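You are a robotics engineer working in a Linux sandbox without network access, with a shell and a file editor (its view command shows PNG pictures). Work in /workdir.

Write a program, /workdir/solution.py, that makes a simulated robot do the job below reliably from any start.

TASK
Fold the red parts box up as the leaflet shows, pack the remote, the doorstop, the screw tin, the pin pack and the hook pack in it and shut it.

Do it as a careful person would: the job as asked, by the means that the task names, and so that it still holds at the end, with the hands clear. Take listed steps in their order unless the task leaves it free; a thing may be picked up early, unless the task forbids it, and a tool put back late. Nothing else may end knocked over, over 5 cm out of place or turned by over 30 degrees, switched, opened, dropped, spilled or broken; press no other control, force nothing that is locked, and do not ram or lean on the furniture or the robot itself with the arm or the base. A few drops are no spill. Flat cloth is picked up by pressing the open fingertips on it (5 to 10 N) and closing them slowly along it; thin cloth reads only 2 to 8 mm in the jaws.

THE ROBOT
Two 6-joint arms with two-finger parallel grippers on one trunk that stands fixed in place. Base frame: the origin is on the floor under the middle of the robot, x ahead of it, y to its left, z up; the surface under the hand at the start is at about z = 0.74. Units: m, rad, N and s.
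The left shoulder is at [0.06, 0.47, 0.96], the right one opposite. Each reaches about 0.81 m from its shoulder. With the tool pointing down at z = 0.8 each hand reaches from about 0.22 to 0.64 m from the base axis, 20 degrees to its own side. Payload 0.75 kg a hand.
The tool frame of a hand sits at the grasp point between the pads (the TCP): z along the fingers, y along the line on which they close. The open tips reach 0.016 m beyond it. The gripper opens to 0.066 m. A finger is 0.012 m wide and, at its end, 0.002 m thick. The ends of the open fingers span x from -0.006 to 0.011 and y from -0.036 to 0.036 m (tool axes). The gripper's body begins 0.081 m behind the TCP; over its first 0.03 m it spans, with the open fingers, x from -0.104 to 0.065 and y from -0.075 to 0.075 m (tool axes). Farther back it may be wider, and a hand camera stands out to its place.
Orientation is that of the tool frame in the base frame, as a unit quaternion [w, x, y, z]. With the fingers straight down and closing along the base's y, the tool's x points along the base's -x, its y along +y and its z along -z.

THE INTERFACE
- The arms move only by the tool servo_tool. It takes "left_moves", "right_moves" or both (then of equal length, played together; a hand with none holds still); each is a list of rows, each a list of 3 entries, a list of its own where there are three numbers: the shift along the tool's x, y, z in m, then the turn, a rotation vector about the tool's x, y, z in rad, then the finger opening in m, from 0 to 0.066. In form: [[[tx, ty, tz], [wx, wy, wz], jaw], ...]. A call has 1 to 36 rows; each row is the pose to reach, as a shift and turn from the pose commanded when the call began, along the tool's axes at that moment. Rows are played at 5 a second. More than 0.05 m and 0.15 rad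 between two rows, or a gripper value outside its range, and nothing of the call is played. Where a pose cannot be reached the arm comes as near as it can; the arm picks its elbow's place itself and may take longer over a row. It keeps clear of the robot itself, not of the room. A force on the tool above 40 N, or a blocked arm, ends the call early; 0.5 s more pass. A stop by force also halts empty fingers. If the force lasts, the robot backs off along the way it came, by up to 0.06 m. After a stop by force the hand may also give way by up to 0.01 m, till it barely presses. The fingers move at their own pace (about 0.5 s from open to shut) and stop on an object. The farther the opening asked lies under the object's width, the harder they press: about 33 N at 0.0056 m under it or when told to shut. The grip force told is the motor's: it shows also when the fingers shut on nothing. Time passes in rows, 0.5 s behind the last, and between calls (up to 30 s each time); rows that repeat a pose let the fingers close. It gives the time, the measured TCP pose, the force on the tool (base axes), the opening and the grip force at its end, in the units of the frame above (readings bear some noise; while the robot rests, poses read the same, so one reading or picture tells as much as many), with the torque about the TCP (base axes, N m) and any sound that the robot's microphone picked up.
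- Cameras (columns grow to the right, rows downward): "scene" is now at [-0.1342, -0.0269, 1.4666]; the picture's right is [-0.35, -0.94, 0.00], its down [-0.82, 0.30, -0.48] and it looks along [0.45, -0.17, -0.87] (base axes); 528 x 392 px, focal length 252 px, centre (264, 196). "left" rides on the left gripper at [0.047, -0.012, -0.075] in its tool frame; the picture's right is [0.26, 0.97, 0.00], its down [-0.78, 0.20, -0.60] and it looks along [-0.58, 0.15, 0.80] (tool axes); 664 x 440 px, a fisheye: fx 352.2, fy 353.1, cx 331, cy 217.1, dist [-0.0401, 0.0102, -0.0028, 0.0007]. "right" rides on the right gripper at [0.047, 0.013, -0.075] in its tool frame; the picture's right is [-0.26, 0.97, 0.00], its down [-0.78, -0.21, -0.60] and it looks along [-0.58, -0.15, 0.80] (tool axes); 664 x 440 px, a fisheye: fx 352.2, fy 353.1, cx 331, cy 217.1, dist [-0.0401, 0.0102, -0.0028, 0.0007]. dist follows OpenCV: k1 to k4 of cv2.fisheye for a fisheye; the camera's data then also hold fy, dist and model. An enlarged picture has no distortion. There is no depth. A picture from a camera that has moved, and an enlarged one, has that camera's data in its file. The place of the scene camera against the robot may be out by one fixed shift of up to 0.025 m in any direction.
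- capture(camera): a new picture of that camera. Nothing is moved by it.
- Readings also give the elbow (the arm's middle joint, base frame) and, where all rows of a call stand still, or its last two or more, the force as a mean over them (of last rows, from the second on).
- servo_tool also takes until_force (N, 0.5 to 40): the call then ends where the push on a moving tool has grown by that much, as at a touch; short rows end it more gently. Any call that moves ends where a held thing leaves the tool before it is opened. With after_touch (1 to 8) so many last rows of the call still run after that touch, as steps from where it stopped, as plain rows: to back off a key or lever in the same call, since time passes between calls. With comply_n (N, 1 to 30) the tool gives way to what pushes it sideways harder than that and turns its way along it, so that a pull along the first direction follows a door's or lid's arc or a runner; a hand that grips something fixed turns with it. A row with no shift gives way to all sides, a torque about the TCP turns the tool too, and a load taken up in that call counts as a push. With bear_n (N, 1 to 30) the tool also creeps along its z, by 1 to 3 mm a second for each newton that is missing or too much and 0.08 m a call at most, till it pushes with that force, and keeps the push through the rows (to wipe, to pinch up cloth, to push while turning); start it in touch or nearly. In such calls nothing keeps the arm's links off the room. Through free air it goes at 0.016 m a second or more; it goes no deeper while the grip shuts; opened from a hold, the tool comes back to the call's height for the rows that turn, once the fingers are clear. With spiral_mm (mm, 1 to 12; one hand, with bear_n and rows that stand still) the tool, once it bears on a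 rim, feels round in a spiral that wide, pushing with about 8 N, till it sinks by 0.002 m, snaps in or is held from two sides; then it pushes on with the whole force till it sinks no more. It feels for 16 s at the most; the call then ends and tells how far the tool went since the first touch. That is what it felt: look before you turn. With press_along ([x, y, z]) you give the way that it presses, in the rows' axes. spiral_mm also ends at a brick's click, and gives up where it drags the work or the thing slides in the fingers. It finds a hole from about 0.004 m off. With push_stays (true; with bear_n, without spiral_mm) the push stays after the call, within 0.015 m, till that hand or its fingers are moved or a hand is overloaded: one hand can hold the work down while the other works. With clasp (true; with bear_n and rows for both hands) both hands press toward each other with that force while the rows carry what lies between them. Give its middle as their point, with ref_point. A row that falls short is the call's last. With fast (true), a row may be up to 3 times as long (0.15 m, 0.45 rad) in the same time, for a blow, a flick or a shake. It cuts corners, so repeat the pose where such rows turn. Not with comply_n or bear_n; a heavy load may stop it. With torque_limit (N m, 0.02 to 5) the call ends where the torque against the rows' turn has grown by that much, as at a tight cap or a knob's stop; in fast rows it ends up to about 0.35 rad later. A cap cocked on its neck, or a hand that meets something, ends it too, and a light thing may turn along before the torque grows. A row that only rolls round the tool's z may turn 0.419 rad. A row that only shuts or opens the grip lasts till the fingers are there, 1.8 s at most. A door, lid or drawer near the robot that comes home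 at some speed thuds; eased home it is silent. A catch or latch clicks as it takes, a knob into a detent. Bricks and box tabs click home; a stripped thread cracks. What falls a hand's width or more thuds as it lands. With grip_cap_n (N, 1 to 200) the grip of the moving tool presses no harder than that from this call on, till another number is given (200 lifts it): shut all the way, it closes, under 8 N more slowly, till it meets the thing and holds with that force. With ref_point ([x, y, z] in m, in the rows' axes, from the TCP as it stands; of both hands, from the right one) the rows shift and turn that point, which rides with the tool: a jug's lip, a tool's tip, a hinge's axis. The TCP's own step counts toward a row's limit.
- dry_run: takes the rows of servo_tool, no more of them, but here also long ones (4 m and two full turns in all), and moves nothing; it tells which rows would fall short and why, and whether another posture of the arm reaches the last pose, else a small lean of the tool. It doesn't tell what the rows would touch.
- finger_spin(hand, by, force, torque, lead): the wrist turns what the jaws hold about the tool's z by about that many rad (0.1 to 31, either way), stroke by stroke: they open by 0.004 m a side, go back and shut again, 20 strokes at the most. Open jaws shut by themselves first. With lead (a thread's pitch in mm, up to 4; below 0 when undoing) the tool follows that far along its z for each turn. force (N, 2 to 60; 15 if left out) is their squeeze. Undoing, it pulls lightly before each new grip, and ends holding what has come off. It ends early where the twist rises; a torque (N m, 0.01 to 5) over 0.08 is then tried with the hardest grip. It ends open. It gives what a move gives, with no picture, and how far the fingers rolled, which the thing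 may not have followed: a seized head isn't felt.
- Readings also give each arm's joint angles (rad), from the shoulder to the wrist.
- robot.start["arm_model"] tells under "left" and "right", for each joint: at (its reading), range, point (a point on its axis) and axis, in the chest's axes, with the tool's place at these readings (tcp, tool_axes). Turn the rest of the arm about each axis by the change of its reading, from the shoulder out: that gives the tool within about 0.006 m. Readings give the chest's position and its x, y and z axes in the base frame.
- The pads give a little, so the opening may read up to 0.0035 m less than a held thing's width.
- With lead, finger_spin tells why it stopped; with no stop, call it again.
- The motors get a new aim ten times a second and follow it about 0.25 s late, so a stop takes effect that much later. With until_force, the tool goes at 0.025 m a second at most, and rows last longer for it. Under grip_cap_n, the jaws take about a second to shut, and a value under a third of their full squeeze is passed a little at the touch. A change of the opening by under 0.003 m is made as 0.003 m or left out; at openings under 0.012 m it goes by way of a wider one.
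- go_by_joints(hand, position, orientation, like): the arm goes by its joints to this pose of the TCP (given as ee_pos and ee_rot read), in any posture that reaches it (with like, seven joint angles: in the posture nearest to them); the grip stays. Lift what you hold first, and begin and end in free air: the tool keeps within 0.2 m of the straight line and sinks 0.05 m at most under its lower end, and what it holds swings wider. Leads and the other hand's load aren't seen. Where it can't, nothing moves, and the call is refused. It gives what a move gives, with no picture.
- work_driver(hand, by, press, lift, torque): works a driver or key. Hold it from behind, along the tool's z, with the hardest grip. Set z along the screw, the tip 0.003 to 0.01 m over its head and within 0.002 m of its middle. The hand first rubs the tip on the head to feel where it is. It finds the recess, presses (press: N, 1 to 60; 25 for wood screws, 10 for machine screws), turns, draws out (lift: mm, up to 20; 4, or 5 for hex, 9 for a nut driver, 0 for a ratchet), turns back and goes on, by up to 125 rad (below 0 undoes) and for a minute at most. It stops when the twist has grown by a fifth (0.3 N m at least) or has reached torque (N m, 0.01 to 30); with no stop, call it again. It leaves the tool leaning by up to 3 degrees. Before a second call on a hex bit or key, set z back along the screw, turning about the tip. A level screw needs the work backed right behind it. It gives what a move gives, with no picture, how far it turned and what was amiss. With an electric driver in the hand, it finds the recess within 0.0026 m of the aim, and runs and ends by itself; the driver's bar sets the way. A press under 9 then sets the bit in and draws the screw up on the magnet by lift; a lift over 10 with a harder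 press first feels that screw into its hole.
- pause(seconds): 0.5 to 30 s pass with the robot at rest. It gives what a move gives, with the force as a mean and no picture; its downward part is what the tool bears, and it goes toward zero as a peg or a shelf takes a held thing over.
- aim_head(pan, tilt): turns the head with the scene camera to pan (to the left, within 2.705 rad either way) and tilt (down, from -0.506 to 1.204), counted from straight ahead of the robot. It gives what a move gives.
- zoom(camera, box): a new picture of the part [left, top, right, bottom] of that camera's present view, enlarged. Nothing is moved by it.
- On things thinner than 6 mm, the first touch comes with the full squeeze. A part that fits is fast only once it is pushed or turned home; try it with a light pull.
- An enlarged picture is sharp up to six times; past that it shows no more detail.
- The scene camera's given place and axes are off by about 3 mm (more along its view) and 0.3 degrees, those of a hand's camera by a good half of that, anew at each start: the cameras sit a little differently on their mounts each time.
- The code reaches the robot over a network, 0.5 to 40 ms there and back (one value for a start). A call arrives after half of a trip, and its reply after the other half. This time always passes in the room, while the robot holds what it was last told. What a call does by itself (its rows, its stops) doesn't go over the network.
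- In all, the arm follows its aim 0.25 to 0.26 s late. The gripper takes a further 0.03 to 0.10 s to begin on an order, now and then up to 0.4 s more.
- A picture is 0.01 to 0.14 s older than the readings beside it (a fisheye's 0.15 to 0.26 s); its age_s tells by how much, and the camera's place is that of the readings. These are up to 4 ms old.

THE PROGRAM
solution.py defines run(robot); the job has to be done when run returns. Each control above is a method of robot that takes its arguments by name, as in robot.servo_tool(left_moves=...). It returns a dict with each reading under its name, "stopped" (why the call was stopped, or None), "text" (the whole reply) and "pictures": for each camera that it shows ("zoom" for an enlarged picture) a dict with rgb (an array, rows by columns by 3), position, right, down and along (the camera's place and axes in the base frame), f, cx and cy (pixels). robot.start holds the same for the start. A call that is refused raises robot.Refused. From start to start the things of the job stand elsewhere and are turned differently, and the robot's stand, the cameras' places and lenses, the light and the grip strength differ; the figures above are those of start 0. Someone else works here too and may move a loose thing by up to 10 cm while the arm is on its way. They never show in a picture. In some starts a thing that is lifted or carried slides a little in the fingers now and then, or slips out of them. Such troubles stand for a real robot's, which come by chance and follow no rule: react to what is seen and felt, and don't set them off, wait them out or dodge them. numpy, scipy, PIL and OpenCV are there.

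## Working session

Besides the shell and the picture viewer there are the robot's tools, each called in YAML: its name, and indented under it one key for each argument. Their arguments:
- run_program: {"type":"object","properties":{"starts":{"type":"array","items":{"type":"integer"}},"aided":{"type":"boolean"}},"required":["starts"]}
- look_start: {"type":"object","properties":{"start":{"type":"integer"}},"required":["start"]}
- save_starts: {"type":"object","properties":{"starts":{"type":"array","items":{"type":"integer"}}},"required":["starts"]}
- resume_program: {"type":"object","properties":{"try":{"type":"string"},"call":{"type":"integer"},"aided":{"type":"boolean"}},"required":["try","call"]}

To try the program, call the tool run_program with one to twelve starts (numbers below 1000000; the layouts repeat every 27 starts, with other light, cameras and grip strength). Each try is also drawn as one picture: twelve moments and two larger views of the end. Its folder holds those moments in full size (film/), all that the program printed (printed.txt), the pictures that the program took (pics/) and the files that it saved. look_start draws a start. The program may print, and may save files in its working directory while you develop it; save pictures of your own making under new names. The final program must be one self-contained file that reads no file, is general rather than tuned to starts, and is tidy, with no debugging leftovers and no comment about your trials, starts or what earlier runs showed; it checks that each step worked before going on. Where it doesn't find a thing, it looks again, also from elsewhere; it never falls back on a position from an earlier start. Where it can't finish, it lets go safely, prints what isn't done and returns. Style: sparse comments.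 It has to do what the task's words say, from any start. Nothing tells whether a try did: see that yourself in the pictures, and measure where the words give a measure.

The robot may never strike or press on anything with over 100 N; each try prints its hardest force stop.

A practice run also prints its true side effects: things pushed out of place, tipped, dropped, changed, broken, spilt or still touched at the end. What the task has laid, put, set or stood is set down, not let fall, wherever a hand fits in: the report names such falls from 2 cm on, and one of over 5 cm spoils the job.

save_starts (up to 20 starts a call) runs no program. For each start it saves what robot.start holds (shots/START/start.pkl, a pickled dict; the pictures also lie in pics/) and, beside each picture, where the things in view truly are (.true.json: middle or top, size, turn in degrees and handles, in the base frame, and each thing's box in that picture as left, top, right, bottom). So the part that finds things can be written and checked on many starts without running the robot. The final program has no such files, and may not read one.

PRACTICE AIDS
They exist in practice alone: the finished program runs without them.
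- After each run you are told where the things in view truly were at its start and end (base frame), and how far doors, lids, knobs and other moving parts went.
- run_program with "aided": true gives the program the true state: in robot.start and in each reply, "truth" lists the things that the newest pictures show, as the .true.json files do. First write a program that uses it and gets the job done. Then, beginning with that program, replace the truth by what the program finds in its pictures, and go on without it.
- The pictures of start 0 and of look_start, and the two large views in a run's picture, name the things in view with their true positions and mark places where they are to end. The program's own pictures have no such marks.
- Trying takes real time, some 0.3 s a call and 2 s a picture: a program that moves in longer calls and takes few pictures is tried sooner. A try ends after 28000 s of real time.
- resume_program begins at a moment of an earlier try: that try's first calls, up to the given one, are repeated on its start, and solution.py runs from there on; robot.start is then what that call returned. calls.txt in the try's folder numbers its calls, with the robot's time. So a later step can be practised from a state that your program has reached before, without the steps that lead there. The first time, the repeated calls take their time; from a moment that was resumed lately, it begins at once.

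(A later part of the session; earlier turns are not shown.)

View /tmp/m.png

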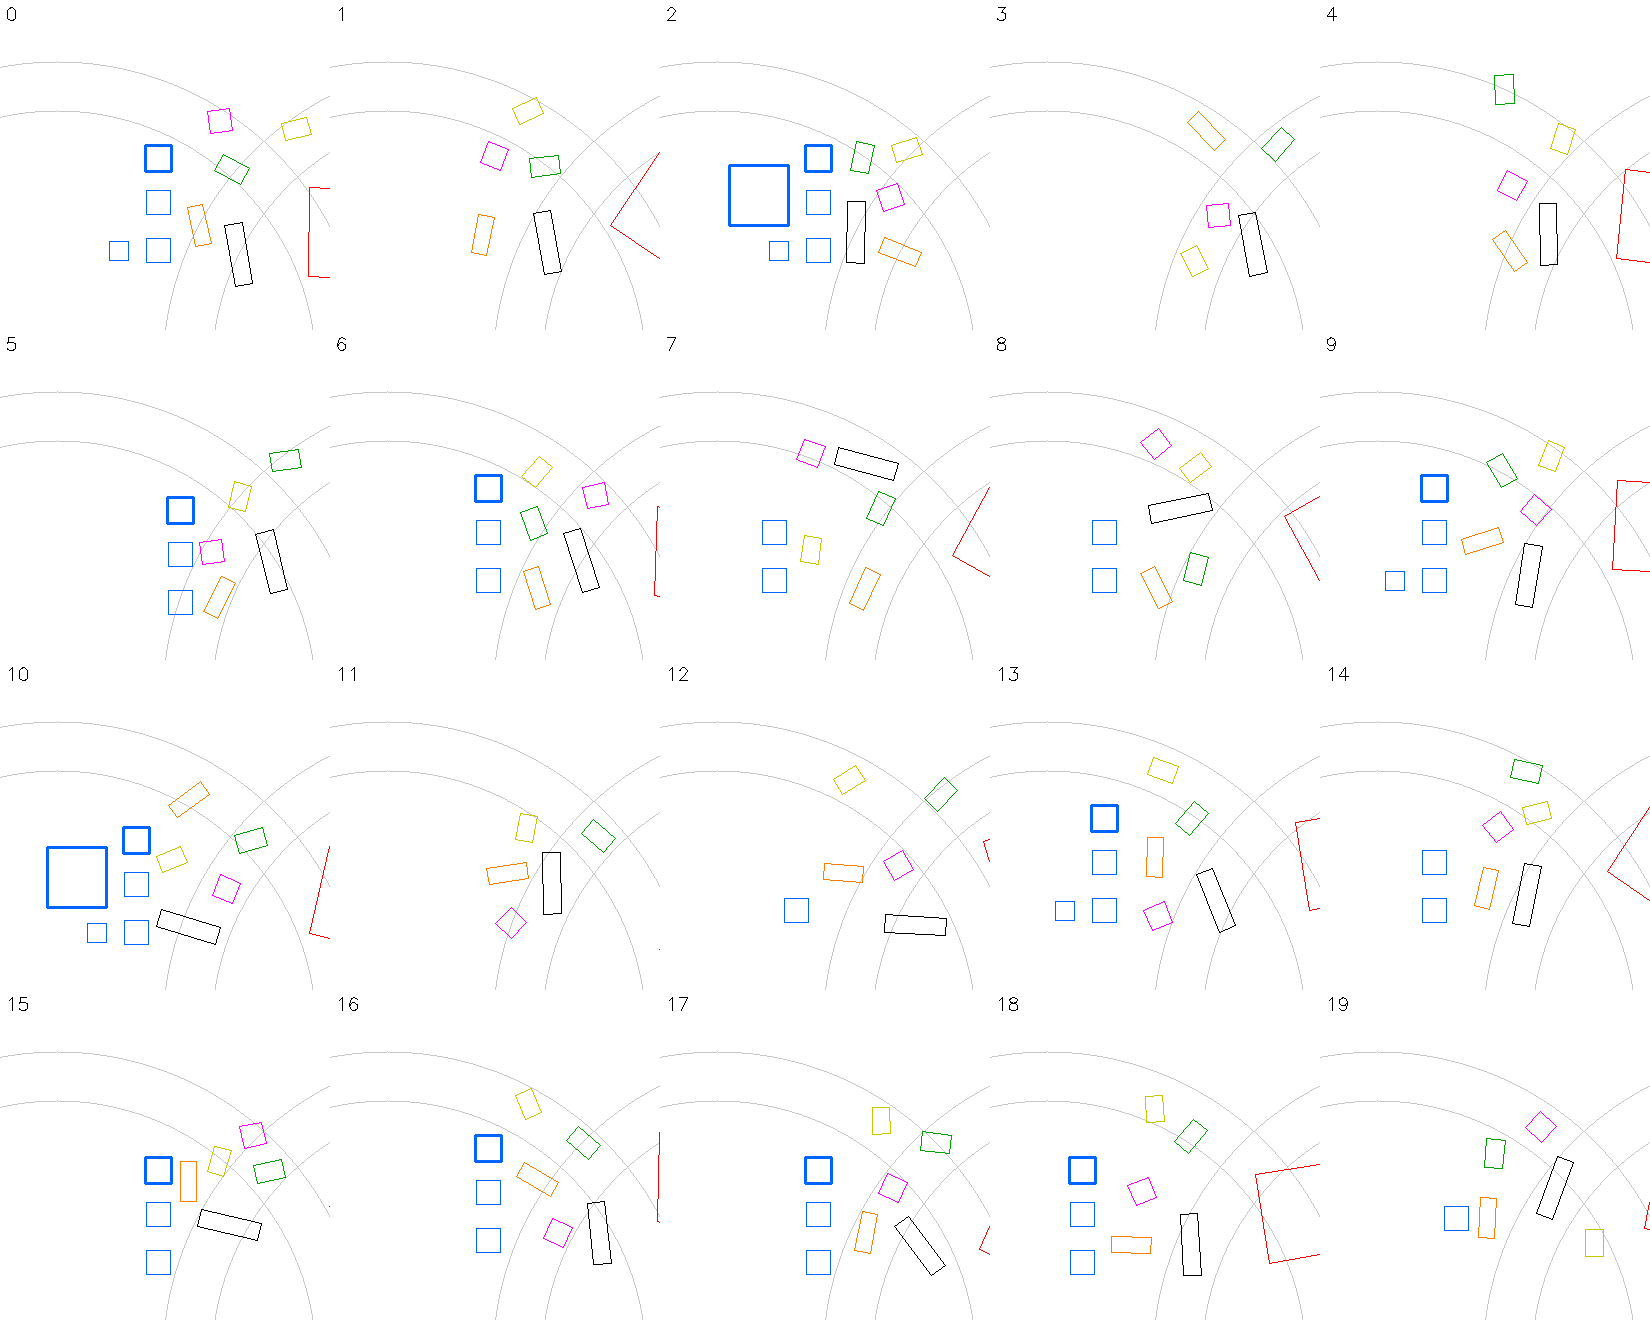

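```bash
cd /workdir && ls -la src dev | head -80 && wc -l src/*.py dev/dbg.py && cat src/10_geom.py src/20_arm.py
```

```text
dev:
total 728
drwxr-xr-x 2 agent agent   4096 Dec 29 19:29 .
drwxr-xr-x 9 agent agent   4096 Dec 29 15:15 ..
-rw-r--r-- 1 agent agent  66324 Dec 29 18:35 all_truth.pkl
-rw-r--r-- 1 agent agent   4266 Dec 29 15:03 base.py
-rw-r--r-- 1 agent agent 519748 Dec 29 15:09 cal.pkl
-rw-r--r-- 1 agent agent   5969 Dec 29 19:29 dbg.py
-rw-r--r-- 1 agent agent   1666 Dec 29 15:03 e1.py
-rw-r--r-- 1 agent agent    579 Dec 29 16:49 e10.py
-rw-r--r-- 1 agent agent   1169 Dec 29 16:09 e11.py
-rw-r--r-- 1 agent agent   1698 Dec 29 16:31 e12.py
-rw-r--r-- 1 agent agent   2508 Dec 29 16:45 e13.py
-rw-r--r-- 1 agent agent    467 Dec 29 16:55 e14.py
-rw-r--r-- 1 agent agent    494 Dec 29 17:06 e15.py
-rw-r--r-- 1 agent agent   1124 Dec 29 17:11 e16.py
-rw-r--r-- 1 agent agent   1017 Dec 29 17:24 e17.py
-rw-r--r-- 1 agent agent   1464 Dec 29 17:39 e18.py
-rw-r--r-- 1 agent agent   1246 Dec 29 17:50 e19.py
-rw-r--r-- 1 agent agent   1648 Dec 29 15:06 e2.py
-rw-r--r-- 1 agent agent   1135 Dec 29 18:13 e20.py
-rw-r--r-- 1 agent agent   1489 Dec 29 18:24 e21.py
-rw-r--r-- 1 agent agent   1659 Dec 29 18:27 e22.py
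-rw-r--r-- 1 agent agent   1231 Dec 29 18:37 e23.py
-rw-r--r-- 1 agent agent   1507 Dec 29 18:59 e24.py
-rw-r--r-- 1 agent agent   1047 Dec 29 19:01 e25.py
-rw-r--r-- 1 agent agent   1270 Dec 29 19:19 e26.py
-rw-r--r-- 1 agent agent    411 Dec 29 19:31 e27.py
-rw-r--r-- 1 agent agent   2045 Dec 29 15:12 e3.py
-rw-r--r-- 1 agent agent    790 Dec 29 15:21 e4.py
-rw-r--r-- 1 agent agent   1163 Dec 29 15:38 e5.py
-rw-r--r-- 1 agent agent    807 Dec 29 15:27 e6.py
-rw-r--r-- 1 agent agent    316 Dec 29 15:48 e7.py
-rw-r--r-- 1 agent agent   1423 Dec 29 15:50 e8.py
-rw-r--r-- 1 agent agent   1188 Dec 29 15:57 e9.py
-rw-r--r-- 1 agent agent   3095 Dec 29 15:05 fit1.py
-rw-r--r-- 1 agent agent   1302 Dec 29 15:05 kin.py
-rw-r--r-- 1 agent agent   1753 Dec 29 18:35 lay.py
-rw-r--r-- 1 agent agent   1314 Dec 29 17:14 layouts.py
-rw-r--r-- 1 agent agent    633 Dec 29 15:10 poses.pkl

src:
total 72
drwxr-xr-x 2 agent agent  4096 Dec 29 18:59 .
drwxr-xr-x 9 agent agent  4096 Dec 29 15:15 ..
-rw-r--r-- 1 agent agent  4209 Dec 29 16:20 10_geom.py
-rw-r--r-- 1 agent agent 13363 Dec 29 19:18 20_arm.py
-rw-r--r-- 1 agent agent  5513 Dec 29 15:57 30_blank.py
-rw-r--r-- 1 agent agent  2607 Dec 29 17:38 35_survey.py
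-rw-r--r-- 1 agent agent  2402 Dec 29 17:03 40_box.py
-rw-r--r-- 1 agent agent 11571 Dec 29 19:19 50_fold.py
-rw-r--r-- 1 agent agent  3523 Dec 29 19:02 60_front.py
-rw-r--r-- 1 agent agent  4876 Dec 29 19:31 70_lid.py
  158 src/10_geom.py
  276 src/20_arm.py
  116 src/30_blank.py
   61 src/35_survey.py
   49 src/40_box.py
  243 src/50_fold.py
   67 src/60_front.py
  109 src/70_lid.py
   89 dev/dbg.py
 1168 total
import re

import cv2
import numpy as np
from scipy import ndimage
from scipy.spatial.transform import Rotation

TABLE = 0.74
OPEN = 0.066
TIP = 0.016
GAP = 0.002
PAD_SLOPE = np.tan(np.radians(5.5))
EX, EY, EZ = np.eye(3)
inv = np.linalg.inv
norm = np.linalg.norm


class Failed(Exception):
    pass


class Stopped(Failed):
    pass


def skew(a):
    return np.array([[0, -a[2], a[1]], [a[2], 0, -a[0]], [-a[1], a[0], 0]])


def rotvec(v):
    a = norm(v)
    if a < 1e-12:
        return np.eye(3)
    k = skew(np.asarray(v) / a)
    return np.eye(3) + np.sin(a) * k + (1 - np.cos(a)) * k @ k


def logrot(R):
    return Rotation.from_matrix(R).as_rotvec()


def turn(axis, degrees):
    return rotvec(np.asarray(axis, float) * np.radians(degrees))


def pose(p=(0, 0, 0), R=np.eye(3)):
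    M = np.eye(4)
    M[:3, :3] = R
    M[:3, 3] = p
    return M


def about(point, axis, degrees):
    R = turn(axis, degrees)
    return pose(point - R @ point, R)


def apply(M, X):
    return np.asarray(X) @ M[:3, :3].T + M[:3, 3]


def unit(v):
    return np.asarray(v, float) / norm(v)


def axes(z, y):
    z = unit(z)
    y = unit(y - z * np.dot(y, z))
    return np.c_[np.cross(y, z), y, z]


def flat_pose(x, y, yaw):
    return pose([x, y, TABLE], rotvec([0, 0, yaw]))


def yaw_of(M):
    return np.arctan2(M[1, 0], M[0, 0])


def cosd(a):
    return np.cos(np.radians(a))


def sind(a):
    return np.sin(np.radians(a))


def wrap(a, period=2 * np.pi):
    return (a + period / 2) % period - period / 2


def fit(off, x, soft, steps=4):
    """Gauss-Newton on off(x) = (residuals, prior terms); residuals beyond soft count less."""
    x = np.array(x, float)
    for _ in range(steps):
        r, prior = off(x)
        both = np.r_[r, prior]
        J = np.array([np.concatenate(off(x + d)) - both for d in np.eye(len(x)) * 1e-5]).T / 1e-5
        weight = np.r_[1 / (1 + (r / soft) ** 2), np.ones(len(prior))]
        information = J.T @ (J * weight[:, None])
        x -= np.linalg.solve(information + 1e-6 * np.eye(len(x)), J.T @ (weight * both))
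    return x, off(x)[0], information


DOWN = axes(-EZ, EY)


class View:
    """A picture with its camera."""

    def __init__(self, pic):
        self.rgb = pic['rgb']
        U, _, V = np.linalg.svd(np.c_[pic['right'], pic['down'], pic['along']])
        self.M = pose(pic['position'], U @ V)
        self.f = np.array([pic['f'], pic.get('fy', pic['f'])])
        self.c = np.array([pic['cx'], pic['cy']])
        self.k = pic['dist'] if pic.get('model') == 'fisheye' else None
        f = self.rgb.astype(np.float32)
        self.lum = f.mean(2)
        self.red = cv2.GaussianBlur(f[..., 0] - (f[..., 1] + f[..., 2]) / 2, (0, 0), 0.7)

    def bend(self, t):
        k, t2 = self.k, t * t
        return t * (1 + t2 * (k[0] + t2 * (k[1] + t2 * (k[2] + t2 * k[3]))))

    def project(self, X, M=None):
        M = self.M if M is None else M
        d = (X - M[:3, 3]) @ M[:3, :3]
        if self.k is None:
            s = 1 / np.maximum(d[..., 2], 1e-3)
        else:
            r = np.maximum(np.hypot(d[..., 0], d[..., 1]), 1e-9)
            s = self.bend(np.minimum(np.arctan2(r, d[..., 2]), 1.6)) / r
        return d[..., :2] * s[..., None] * self.f + self.c

    def rays(self, uv):
        m = (np.asarray(uv, float) - self.c) / self.f
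        r = np.maximum(norm(m, axis=-1, keepdims=True), 1e-9)
        t = np.arctan(r) if self.k is None else r
        for _ in range(0 if self.k is None else 6):
            t = t + r - self.bend(t)
        return np.concatenate([m / r * np.sin(t), np.cos(t)], -1) @ self.M[:3, :3].T

    def on_plane(self, uv, z):
        d = self.rays(uv)
        return self.M[:3, 3] + d * (z - self.M[2, 3]) / d[..., 2:]

    def holds(self, uv, margin=0):
        h, w = self.lum.shape
        return (uv[..., 0] > margin) & (uv[..., 0] < w - margin) & (uv[..., 1] > margin) & (uv[..., 1] < h - margin)

    def warp(self, X):
        uv = self.project(X).astype(np.float32)
        return cv2.remap(self.rgb, uv[..., 0] - 0.5, uv[..., 1] - 0.5, cv2.INTER_LINEAR), self.holds(uv, 1)


def sample(image, uv):
    return ndimage.map_coordinates(image, [uv[..., 1] - 0.5, uv[..., 0] - 0.5], order=1, mode='nearest')


JOINTS = [0, 1, 3, 4, 5, 6]
STRAIGHT, WRIST_STRAIGHT = 0.3, 0.15
STIFFNESS = np.array([50, 265, 227, 60, 70, 20])
NO_PUSH = np.zeros(6)
# Joint offsets, tool shift and turn, base shift and turn, sag under gravity.
ERROR_SPREAD = np.array([.02, .015, .015, .04, .04, .03] + [.003] * 3 + [.015] * 3 + [.01] * 3 + [.006] * 3
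                        + [.03, .03, .12, .12])


def finger_outline():
    """Points on the outline of the open fingers, with the way along it and the way out."""
    rows = []
    for side in (-1, 1):
        for back in np.arange(0.002, 0.023, 0.002):
            y = side * (0.0325 + back * PAD_SLOPE)
            rows.append([[-0.0005 - 0.35 * back, y, TIP - back], [0.35, -side * PAD_SLOPE, 1], -EX])
            rows.append([[0.009 + 0.32 * back, y, TIP - back], [-0.32, -side * PAD_SLOPE, 1], EX])
        rows += [[[x, side * 0.0326, 0.015], EX, EZ] for x in np.arange(0, 0.007, 0.001)]
    return np.array(rows).transpose(1, 0, 2)


def across_edge(view, M, X, along, out):
    """Pixels of edge points and their outward normals in the picture."""
    uv = view.project(X, M)
    d = view.project(X + 1e-3 * along, M) - uv
    n = np.c_[d[:, 1], -d[:, 0]] / (norm(d, axis=1)[:, None] + 1e-9)
    return uv, n * np.sign(((view.project(X + 1e-3 * out, M) - uv) * n).sum(1))[:, None]


def mount_error(view):
    """How far a hand's camera sits from its given place, from the open fingers in its picture."""
    X, along, out = finger_outline()
    lum, shift = cv2.GaussianBlur(view.lum, (0, 0), 0.7), np.zeros(3)
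    for reach in (16, 10, 6, 4, 3):
        uv, n = across_edge(view, pose(shift) @ view.mount, X, along, out)
        s = np.arange(-reach - 1, reach + 1.1, 0.25)
        line = sample(lum, uv[:, None] + s[None, :, None] * n[:, None])
        rise = line[:, 8:] - line[:, :-8]
        contrast = rise / (line[:, :-8] + 30)
        rise[abs(np.arange(rise.shape[1]) - contrast.argmax(1)[:, None]) > 6] = 0
        found, good = uv + s[rise.argmax(1) + 4, None] * n, contrast.max(1) > 0.25
        shift, left, _ = fit(lambda x: (((view.project(X, pose(x) @ view.mount) - found) * n).sum(1)[good], x / 0.001),
                             shift, reach / 5, 2)
    return shift if (abs(left) < 0.8).sum() > 0.7 * len(X) else None


class Arm:
    """Kinematics of one arm, with the errors of its readings and the lag of its soft joints."""

    def __init__(self, name, start):
        m = start['arm_model'][name]
        chest = np.array(start['chest position'])
        self.name = name
        self.at = np.array(m['at'])[JOINTS]
        self.points = np.array(m['point'])[JOINTS] + chest
        self.axes = np.array([unit(m['axis'][j]) for j in JOINTS])
        self.limits = np.array(m['range'])[JOINTS]
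        self.cross = [(skew(a), skew(a) @ skew(a)) for a in self.axes]
        U, _, V = np.linalg.svd(np.array(m['tool_axes']).T)
        self.home = pose(np.array(m['tcp']) + chest, U @ V)
        self.error = np.zeros(len(ERROR_SPREAD))
        self.lag = np.array([[0, .0022], [.045, .012], [.026, .008], [.03, .003], [.035, .003], [0, .003]])
        self.lag_notes = []
        self.mount_errors = []
        self.slide = np.zeros(6)
        self.trim = np.zeros(6)
        self.read(start)
        self.jaw = min(max(self.width, 0), OPEN)
        self.restart()

    def read(self, reply):
        self.q = np.array(reply[self.name + '_joint angles'])[JOINTS]
        w, x, y, z = reply[self.name + '_ee_rot']
        self.reading = pose(reply[self.name + '_ee_pos'], Rotation.from_quat([x, y, z, w]).as_matrix())
        M, J, _, _ = self.chain(self.q)
        off = np.r_[self.reading[:3, 3] - M[:3, 3], 0.1 * logrot(self.reading[:3, :3] @ M[:3, :3].T)]
        J[3:] *= 0.1
        self.q = self.q + np.linalg.solve(J.T @ J + 0.03 * np.eye(6), J.T @ off)
        self.width = reply[self.name + '_grip_width']
        self.squeeze = reply[self.name + '_finger_force']
        self.force = np.array(reply[self.name + '_ft_force'])
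        self.torque = np.array(reply[self.name + '_wrist_torque'])

    def restart(self):
        self.command = self.reading.copy()
        self.q_goal = self.q.copy()
        self.goal = self.where()
        self.push = NO_PUSH

    def chain(self, q):
        R, p = np.eye(3), np.zeros(3)
        A, P = np.empty((6, 3)), np.empty((6, 3))
        for j, d in enumerate(q - self.at):
            A[j], P[j] = R @ self.axes[j], R @ self.points[j] + p
            R = R @ (np.eye(3) + np.sin(d) * self.cross[j][0] + (1 - np.cos(d)) * self.cross[j][1])
            p = P[j] - R @ self.points[j]
        M = pose(p, R) @ self.home
        return M, np.r_[np.cross(A, M[:3, 3] - P).T, A.T], A, P

    def levers(self, q):
        M, _, A, P = self.chain(q)
        d = M[:3, 3] - 0.12 * M[:3, 2] - P
        d[1] = 0.7 * d[1] + 0.6 * (P[2] - P[1])
        return (A[:, 1] * d[:, 0] - A[:, 0] * d[:, 1]) * [0, 1, 1, 1, 1, 0]

    def true_pose(self, q, error=None, levers=None):
        e = self.error if error is None else error
        levers = self.levers(q) if levers is None else levers
        M = self.chain(q + e[:6] + np.r_[0, e[18:], 0] * levers)[0] @ pose(e[6:9], rotvec(e[9:12]))
        R = rotvec(e[15:18])
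        return pose(e[12:15] + self.points[1] - R @ self.points[1], R) @ M

    def where(self):
        return self.true_pose(self.q)

    def camera(self, view):
        return pose(np.median(self.mount_errors or [np.zeros(3)], axis=0)) @ view.mount

    def solve(self, M, q):
        """Joint readings at which the tool truly is at M, and by how much that falls short."""
        for _ in range(40):
            F = self.true_pose(q)
            off = np.r_[M[:3, 3] - F[:3, 3], 0.3 * logrot(M[:3, :3] @ F[:3, :3].T)]
            miss = norm(off)
            if miss < 5e-5:
                break
            J = self.chain(q + self.error[:6])[1]
            J[3:] *= 0.3
            step = np.linalg.solve(J.T @ J + (1e-6 + 0.02 * miss ** 2) * np.eye(6), J.T @ off)
            q = np.clip(q + step * min(1, 0.4 / abs(step).max()), self.limits[:, 0], self.limits[:, 1])
        return q, miss

    def posture(self, way):
        """Joints in which to begin a way of poses, and its ease: below zero where it cannot be followed."""
        d = way[0][:3, 3] - self.points[0]
        q = np.array([np.arctan2(d[1], d[0]) * self.axes[0, 2], 0.6, 1.5, 0, 1, 0])
        R = self.chain(q)[0][:3, :3].T @ way[0][:3, :3]
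        q[5] = np.arctan2(R[1, 0] - R[0, 1], R[0, 0] + R[1, 1]) * np.sign(self.axes[5] @ self.home[:3, 2])
        first, ease = None, 1
        for M in way[:1] + [M for A, B in zip(way, way[1:]) for M in between(A, B, 0.04, 0.2)]:
            q, miss = self.solve(M, q)
            first = q if first is None else first
            room = np.minimum(q - self.limits[:, 0], self.limits[:, 1] - q).min()
            ease = min(ease, room, q[2] - STRAIGHT, abs(q[4]) - WRIST_STRAIGHT) if miss < 0.001 else min(ease, -0.1 - miss)
            if ease < -0.1:
                break
        return first, ease

    def aim(self, q, slide, push=NO_PUSH):
        """The command that brings the joints to q while the tool pushes with a force and a torque."""
        bent = self.chain(q)[1].T @ push / STIFFNESS
        return self.chain(q - self.lag[:, 0] * self.levers(q) + self.lag[:, 1] * slide + self.trim + bent)[0]

    def note_lag(self):
        """Refit gravity sag and friction from where a free move came to rest."""
        X = np.c_[self.levers(self.q_goal), -self.slide]
        self.lag_notes.append((X, self.q - self.q_goal - self.trim + (X * self.lag).sum(1), self.lag.copy()))
        X, y, lags = map(np.array, zip(*self.lag_notes))
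        weight = 0.004 / np.array([0.015, 0.003])
        for j in range(6):
            A = np.r_[X[:, j], np.diag(weight)]
            self.lag[j] = np.linalg.lstsq(A, np.r_[y[:, j], weight * lags[0, j]], rcond=None)[0]


def between(A, B, step, twist, least=1):
    d = logrot(A[:3, :3].T @ B[:3, :3])
    n = max(1, int(np.ceil(max(norm(B[:3, 3] - A[:3, 3]) / step, norm(d) / twist, least) - 1e-6)))
    return [pose(A[:3, 3] + (B[:3, 3] - A[:3, 3]) * k / n, A[:3, :3] @ rotvec(d * k / n)) for k in range(1, n + 1)]


class Rig:
    """The robot, moved in true poses."""

    def __init__(self, robot):
        self.robot = robot
        self.left, self.right = self.arms = [Arm(name, robot.start) for name in ('left', 'right')]
        self.clock = robot.start['clock']
        self.scene_shift = np.eye(4)
        self.clicks = 0

    def read(self, reply):
        self.reply = reply
        self.clock = reply['clock']
        self.clicks += str(reply.get('heard')).count('click')
        for arm in self.arms:
            arm.read(reply)
        return reply

    def travel(self, arm, M, q):
        """Free move by the joints to M, in the posture nearest to q."""
        q, miss = arm.solve(M, q)
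        if miss > 0.002:
            raise Failed('a pose is out of reach')
        arm.slide, arm.trim = np.clip((q - arm.q) / 0.02, -1, 1), np.zeros(6)
        aim = arm.aim(q, arm.slide)
        x, y, z, w = Rotation.from_matrix(aim[:3, :3]).as_quat()
        self.read(self.robot.go_by_joints(hand=arm.name, position=aim[:3, 3].tolist(), orientation=[w, x, y, z],
                                          like=np.insert(q, 2, 0).tolist()))
        arm.command, arm.goal, arm.q_goal = aim, M, q

    def plan(self, arm, way, step, twist):
        rows, A, jaw, q, slide, push = [], arm.goal, arm.jaw, arm.q_goal, arm.slide, arm.push
        for item in way:
            B, to_jaw, to_push = (*item, NO_PUSH)[:3] if isinstance(item, tuple) else (item, jaw, NO_PUSH)
            line = between(A, B, step, twist, norm(to_push[:3] - push[:3]) / 7)
            for k, M in enumerate(line):
                q_next, miss = arm.solve(M, q)
                if miss > 0.004:
                    raise Failed('a pose is out of reach')
                slide = np.clip(slide * 0.985 + (q_next - q) / 0.003, -1, 1)
                q, t = q_next, (k + 1) / len(line)
                now = push + (to_push - push) * t
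                rows.append((arm.aim(q, slide, now), np.clip(jaw + (to_jaw - jaw) * t, 0, OPEN), M, q, slide, now))
            A, jaw, push = B, to_jaw, to_push
        return rows

    def move(self, arm, way, step=0.015, twist=0.08, carrying=False, **options):
        """Lead the tool through poses or (pose, opening, push) tuples."""
        rows = self.plan(arm, way, step, twist)
        while rows:
            part, back = rows[:36], inv(arm.command)
            moves = [[(back @ r[0])[:3, 3].tolist(), logrot((back @ r[0])[:3, :3]).tolist(), float(r[1])] for r in part]
            why = self.read(self.robot.servo_tool(**{arm.name + '_moves': moves}, **options))['stopped']
            arm.command, arm.jaw, arm.goal, arm.q_goal, arm.slide, arm.push = part[-1]
            rows = rows[36:]
            if why and (carrying or 'left the tool' not in why):
                arm.restart()
                raise Stopped(why)
            if why:
                done = int(re.search(r'row (\d+)', why).group(1))
                arm.command, row = arm.reading.copy(), part[done - 1]
                rows = [(M, *row[1:]) for M in between(arm.command, row[0], 0.015, 0.08)] + part[done:] + rows

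    def settle(self, arm, within=0.001, tries=3):
        """In free air: trim the aim until the tool rests at its goal."""
        for _ in range(tries):
            if norm(apply(arm.where(), EZ * TIP) - apply(arm.goal, EZ * TIP)) < within:
                return
            off = arm.q_goal - arm.q
            arm.trim = np.clip(arm.trim + 0.8 * off, -0.02, 0.02)
            arm.slide = np.clip(arm.slide + off / 0.003, -1, 1)
            self.move(arm, [arm.goal])

    def hand_view(self, arm):
        view = View(self.robot.capture(camera=arm.name)['pictures'][arm.name])
        view.arm, view.q = arm, arm.q.copy()
        view.mount = inv(arm.chain(arm.q)[0]) @ view.M
        if arm.width > OPEN - 0.0005 and len(arm.mount_errors) < 9:
            arm.mount_errors += [e for e in [mount_error(view)] if e is not None]
        view.M = arm.where() @ arm.camera(view)
        return view

    def aim_head(self, X):
        d = X - self.robot.start['pictures']['scene']['position']
        self.read(self.robot.aim_head(pan=float(np.arctan2(d[1], d[0])), tilt=float(np.arctan2(-d[2], norm(d[:2])))))
        return self.scene_view()

    def scene_view(self):
        self.wide = View(self.robot.capture(camera='scene')['pictures']['scene'])
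        self.wide.M = self.scene_shift @ self.wide.M
        self.wide.given = inv(self.scene_shift) @ self.wide.M
        return self.wide

    def zoom(self, X, margin=4):
        """Enlarged scene picture that holds the points X."""
        uv = self.wide.project(np.asarray(X), self.scene_shift @ self.wide.given)
        h, w = self.wide.lum.shape
        half = min(max(np.max(np.ptp(uv, axis=0) / [w, h]) / 2 + margin / w, 1 / 12), 0.5) * np.array([w, h])
        middle = np.clip((uv.min(0) + uv.max(0)) / 2, half, [w, h] - half)
        self.last = self.robot.zoom(camera='scene', box=[int(round(v)) for v in (*(middle - half), *(middle + half))])
        view = View(self.last['pictures']['zoom'])
        view.arm, view.given = None, view.M
        view.M = self.scene_shift @ view.M
        return view
```

```bash
cd /workdir && cat src/30_blank.py src/35_survey.py src/40_box.py
```

```text
# The blank's frame: origin under the middle of its floor, y toward the front wall, z up.
CARD = 0.003
SIDE, FRONT, WALL = 0.1015, 0.0915, 0.0532
EAR_HINGE, EAR_END, RIM, INNER, INNER_END = 0.0882, 0.1485, 0.1446, 0.1515, 0.2027
WING, WING_END, FLAP, FLAP_END = 0.0963, 0.1421, 0.318, 0.3633
HALF_OUTLINE = [(0.038, INNER_END), (0.039, 0.2057), (0.072, 0.2057), (0.073, INNER_END), (0.096, INNER_END),
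                (0.099, 0.147), (0.1025, RIM), (0.105, 0.1483), (0.1425, 0.1483), (0.1527, 0.129), (0.1527, 0.089),
                (0.1547, 0.089), (0.1547, -0.089), (0.1527, -0.089), (0.1527, -0.129), (0.1427, -0.1486),
                (0.105, -0.1486), (0.0975, -RIM), (0.0965, -0.151), (0.1052, -0.1544), (0.1153, -0.1604),
                (0.1253, -0.1713), (0.1341, -0.185), (WING_END, -0.201), (WING_END, -0.2944), (0.0975, -0.312),
                (0.0975, -0.319), (0.0924, -0.319), (0.0804, -FLAP_END)]
OUTLINE = np.array(HALF_OUTLINE + [(-x, y) for x, y in HALF_OUTLINE[::-1]])


def edge_points(corners, step=0.004):
    """Points along a clockwise polygon, with their outward normals."""
    points, normals = [], []
    for a, b in zip(corners, np.roll(corners, -1, 0)):
        length = norm(b - a)
        if length > 0.012:
            d = (b - a) / length
            for t in np.linspace(0.003, length - 0.003, int(length / step)):
                points.append([*(a + d * t), CARD])
                normals.append([-d[1], d[0], 0])
    return np.array(points), np.array(normals)


EDGE, EDGE_OUT = edge_points(OUTLINE)


def find_edges(view, M, X, out, reach):
    """Where the card's edge shows near the points X, for a camera at M: indices, pixels, normals."""
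    uv, n = across_edge(view, M, X, np.cross(out, EZ), out)
    s = np.arange(-reach - 1, reach + 1.1, 0.5)
    red = sample(view.red, uv[:, None] + s[None, :, None] * n[:, None])
    drop = red[:, :-4] - red[:, 4:]
    k, i = drop[:, 1:-1].argmax(1) + 1, np.arange(len(uv))
    a, b, c = drop[i, k - 1], drop[i, k], drop[i, k + 1]
    found = uv + (s[k + 2] + np.clip(0.25 * (a - c) / np.minimum(a - 2 * b + c, -1e-6), -0.5, 0.5))[:, None] * n
    inside = sample(view.red, found - 4 * n)
    good = ((b > 0.3 * inside) & (inside > 30) & view.holds(found, 8) & ((X - M[:3, 3]) @ M[:3, 2] > 0.02)
            & (sample(view.lum, found + 6 * n) > 0.6 * sample(view.lum, found - 4 * n)))
    return i[good], found[good], n[good]


def fit_camera(view, B):
    """The camera's pose in the frame of the flat blank, which is near B, and the fit's information."""
    M = inv(B) @ view.M
    for reach in (40, 28, 18, 10, 6, 4):
        i, found, n = find_edges(view, M, EDGE, EDGE_OUT, reach)
        if len(i) < 50:
            return None

        def off(x):
            uv = view.project(EDGE[i], M @ pose(x[:3], rotvec(x[3:])))
            return ((uv - found) * n).sum(1), np.r_[x[:3] * 20, x[3:] * 2] * reach
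        x, left, information = fit(off, np.zeros(6), max(reach / 6, 0.5))
        M = M @ pose(x[:3], rotvec(x[3:]))
    close = abs(left) < 1
    return (M, information) if close.mean() > 0.7 and close.sum() > 50 else None


def is_red(rgb):
    r, g, b = np.moveaxis(rgb.astype(np.float32), -1, 0)
    return (r > 1.55 * g + 4) & (r > 1.5 * b + 4) & (g - b < 0.2 * (r - b) + 4)


def table_grid(cell, z=TABLE, x=(0.05, 0.9), y=(-0.85, 0.6)):
    xs, ys = np.meshgrid(np.arange(*x, cell), np.arange(*y, cell), indexing='ij')
    return np.stack([xs, ys, np.full(xs.shape, z)], -1)


def search_blank(view):
    """Best match of the flat blank's outline with the red on the table, and the share of it that is red."""
    cell, half = 0.005, 80
    grid = table_grid(cell)
    rgb, seen = view.warp(grid)
    red = is_red(rgb) & seen
    hidden = ~seen | (rgb.max(-1) < 0.5 * np.median(rgb[red][:, 0]) if red.any() else False)
    score = np.where(red, 1, np.where(hidden, 0, -1)).astype(np.float32)
    best = (-1,)
    for yaw in np.radians(np.arange(0, 360, 2)):
        shape = np.zeros((2 * half + 1,) * 2, np.uint8)
        corners = OUTLINE @ rotvec([0, 0, yaw])[:2, :2].T / cell + half
        cv2.fillPoly(shape, [np.round(corners[:, ::-1] * 8).astype(np.int32)], 1, shift=3)
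        match = cv2.filter2D(score, -1, shape.astype(np.float32), borderType=cv2.BORDER_CONSTANT) / shape.sum()
        i, j = np.unravel_index(match.argmax(), match.shape)
        best = max(best, (match[i, j], *grid[i, j, :2], wrap(yaw)))
    return flat_pose(*best[1:]), best[0]


def twist_between(A, B):
    D = inv(A) @ B
    return np.r_[D[:3, 3], logrot(D[:3, :3])]


def calibrate(rig, sightings, B):
    """Fit the arms' errors and the blank's pose to the camera poses seen from the flat blank."""
    n = len(ERROR_SPREAD)
    floor = np.diag([0.0005] * 3 + [0.002] * 3) ** 2
    notes = [(rig.arms.index(v.arm), v, v.arm.levers(v.q), M, np.linalg.cholesky(inv(inv(H + np.eye(6)) + floor)).T)
             for v, M, H in sightings]

    def off(x):
        blank = flat_pose(*x[-3:])
        parts = [W @ twist_between(blank @ M, v.arm.true_pose(v.q, x[k * n:k * n + n], levers) @ v.arm.camera(v))
                 for k, v, levers, M, W in notes]
        return np.concatenate(parts), x[:2 * n] / np.tile(ERROR_SPREAD, 2)
    x = np.r_[rig.left.error, rig.right.error, B[:2, 3], yaw_of(B)]
    x, left, _ = fit(off, fit(off, x, 30, 2)[0], 3, 2)
    for k, arm in enumerate(rig.arms):
        arm.error = x[k * n:k * n + n]
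        arm.goal = arm.true_pose(arm.q_goal)
    return flat_pose(*x[-3:]), left.reshape(-1, 6)


PARKED = {'left': (0.22, 0.42, 1.08), 'right': (0.3, -0.62, 1.08)}


def leaning(arm, p, tilt, spin=0, side=0):
    """The hand at p, tilted away from its shoulder; without spin its camera looks the same way."""
    out = unit((p - arm.points[0]) * [1, 1, 0])
    across = np.cross(EZ, out)
    return turn(out, side) @ turn(across, -tilt) @ turn(EZ, spin) @ axes(-EZ, across)


def park(rig, arm):
    M = pose(PARKED[arm.name], DOWN)
    rig.travel(arm, M, arm.posture([M])[0])


def viewpoints(arm, B):
    """Varied poses from which a hand's camera sees the flat blank."""
    if arm.name == 'right':
        places = [(-.08, -.08, .24, 0, -40, 0), (-.02, -.16, .18, -15, 50, 0), (0, 0, .17, 0, 135, 0),
                  (0, -.03, .18, -15, 70, -20), (-.03, -.25, .16, -20, 10, 15), (-.06, 0, .16, 10, -35, 25),
                  (0, .02, .16, 15, -115, 15), (0, -.1, .15, 25, -85, -10), (-.05, -.1, .18, -15, -40, -20)]
    else:
        places = [(-.05, .2, .17, 0, 0, 0), (-.07, .09, .14, 40, 90, 0), (.05, .16, .15, 35, -90, 0),
                  (-.02, .1, .17, 30, 150, 0), (.08, .38, .2, 15, -35, 0), (-.1, .33, .17, -10, 25, 0),
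                  (0, .25, .19, 10, 0, 25), (0, .22, .18, 10, -45, -20)]
    for x, y, height, tilt, spin, side in places:
        p = apply(B, [x, y, height])
        p[0] = np.clip(p[0], 0.28, 0.46)
        out = (p - arm.points[0]) * [1, 1, 0]
        p -= unit(out) * max(norm(out) - 0.55 - 0.2 * sind(tilt), 0)
        yield pose(p, leaning(arm, p, tilt, spin, side))


def survey(rig):
    """Find the flat blank and, by looking at it, calibrate both arms and the scene camera."""
    for arm in rig.arms:
        park(rig, arm)
    B, _ = search_blank(rig.aim_head(np.array([0.42, -0.15, TABLE])))
    whole, sightings = rig.zoom(apply(B, EDGE), 10), []
    for arm in rig.arms[::-1]:
        for M in viewpoints(arm, B):
            q, ease = arm.posture([M])
            if ease < 0:
                print('skip', arm.name, ease)
                continue
            rig.travel(arm, M, q)
            arm.note_lag()
            rig.move(arm, [arm.goal])
            view = rig.hand_view(arm)
            found = fit_camera(view, B)
            print(arm.name, found is not None)
            if found:
                sightings.append((view, *found))
        B, left = calibrate(rig, sightings, B)
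        print('B', B[:2, 3], np.degrees(yaw_of(B)), len(sightings), np.round(left.std(0), 1), np.round(arm.error * 1000))
        park(rig, arm)
    rig.scene_shift = B @ fit_camera(whole, B)[0] @ inv(whole.given)
    rig.sightings = sightings
    return B


def mirrored(points):
    return points + [(-x, y) for x, y in points[::-1]]


def panel_table():
    """name: parent, a point of its crease, the way from there to its free edge, its corners; all as it lies flat."""
    table = {
        'floor': (None, (0, 0), (0, 1), mirrored([(SIDE, FRONT), (SIDE, -FRONT)])),
        'front': ('floor', (0, FRONT), (0, 1), mirrored([(0.1025, RIM), (0.1025, FRONT)])),
        'top': ('front', (0, RIM), (0, 1), mirrored([(0.099, INNER), (0.099, RIM)])),
        'inner': ('top', (0, INNER), (0, 1), mirrored(HALF_OUTLINE[:5] + [(0.099, INNER)])),
        'back': ('floor', (0, -FRONT), (0, -1), mirrored([(0.1025, -FRONT), (0.1025, -RIM)])),
        'lid': ('back', (0, -RIM), (0, -1), mirrored([(0.0975, -RIM), (0.0975, -FLAP)])),
        'flap': ('lid', (0, -FLAP), (0, -1), mirrored([(0.0924, -FLAP), (0.0804, -FLAP_END)]))}
    ear = [(0.105, EAR_HINGE), (0.105, EAR_END), (0.1425, EAR_END), (0.1527, 0.129), (0.1527, EAR_HINGE)]
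    side = [(SIDE, 0.089), (SIDE + WALL, 0.089), (SIDE + WALL, -0.089), (SIDE, -0.089)]
    wing = HALF_OUTLINE[19:27]
    for name, s in (('near', -1), ('far', 1)):
        table[name] = ('floor', (s * SIDE, 0), (s, 0), [(s * x, y) for x, y in side][::s])
        table[name + ' wing'] = ('lid', (s * WING, -0.248), (s, 0), [(s * x, y) for x, y in wing][::s])
        for end, e in (('front', 1), ('back', -1)):
            table[f'{name} {end} ear'] = (name, (s * 0.128, e * EAR_HINGE), (0, e),
                                          [(s * x, e * y) for x, y in ear][::s * e])
    return {name: (parent, np.array([*at, CARD / 2]), np.array([*out, 0.]), np.array(corners))
            for name, (parent, at, out, corners) in table.items()}


PANELS = panel_table()


class Box:
    """Pose of the floor and angles of the creases, in degrees."""

    def __init__(self, B):
        self.B = B
        self.angle = dict.fromkeys(PANELS, 0.)

    def frames(self):
        frames = {None: self.B}
        for name, (parent, at, out, _) in PANELS.items():
            frames[name] = frames[parent] @ about(at, np.cross(out, EZ), self.angle[name])
        return frames

    def crease(self, name):
        """Frame on a crease: x along it, y toward the unfolded panel, z off the parent's inner face."""
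        parent, at, out, _ = PANELS[name]
        return self.frames()[parent] @ pose(at, np.c_[np.cross(out, EZ), out, EZ])
```

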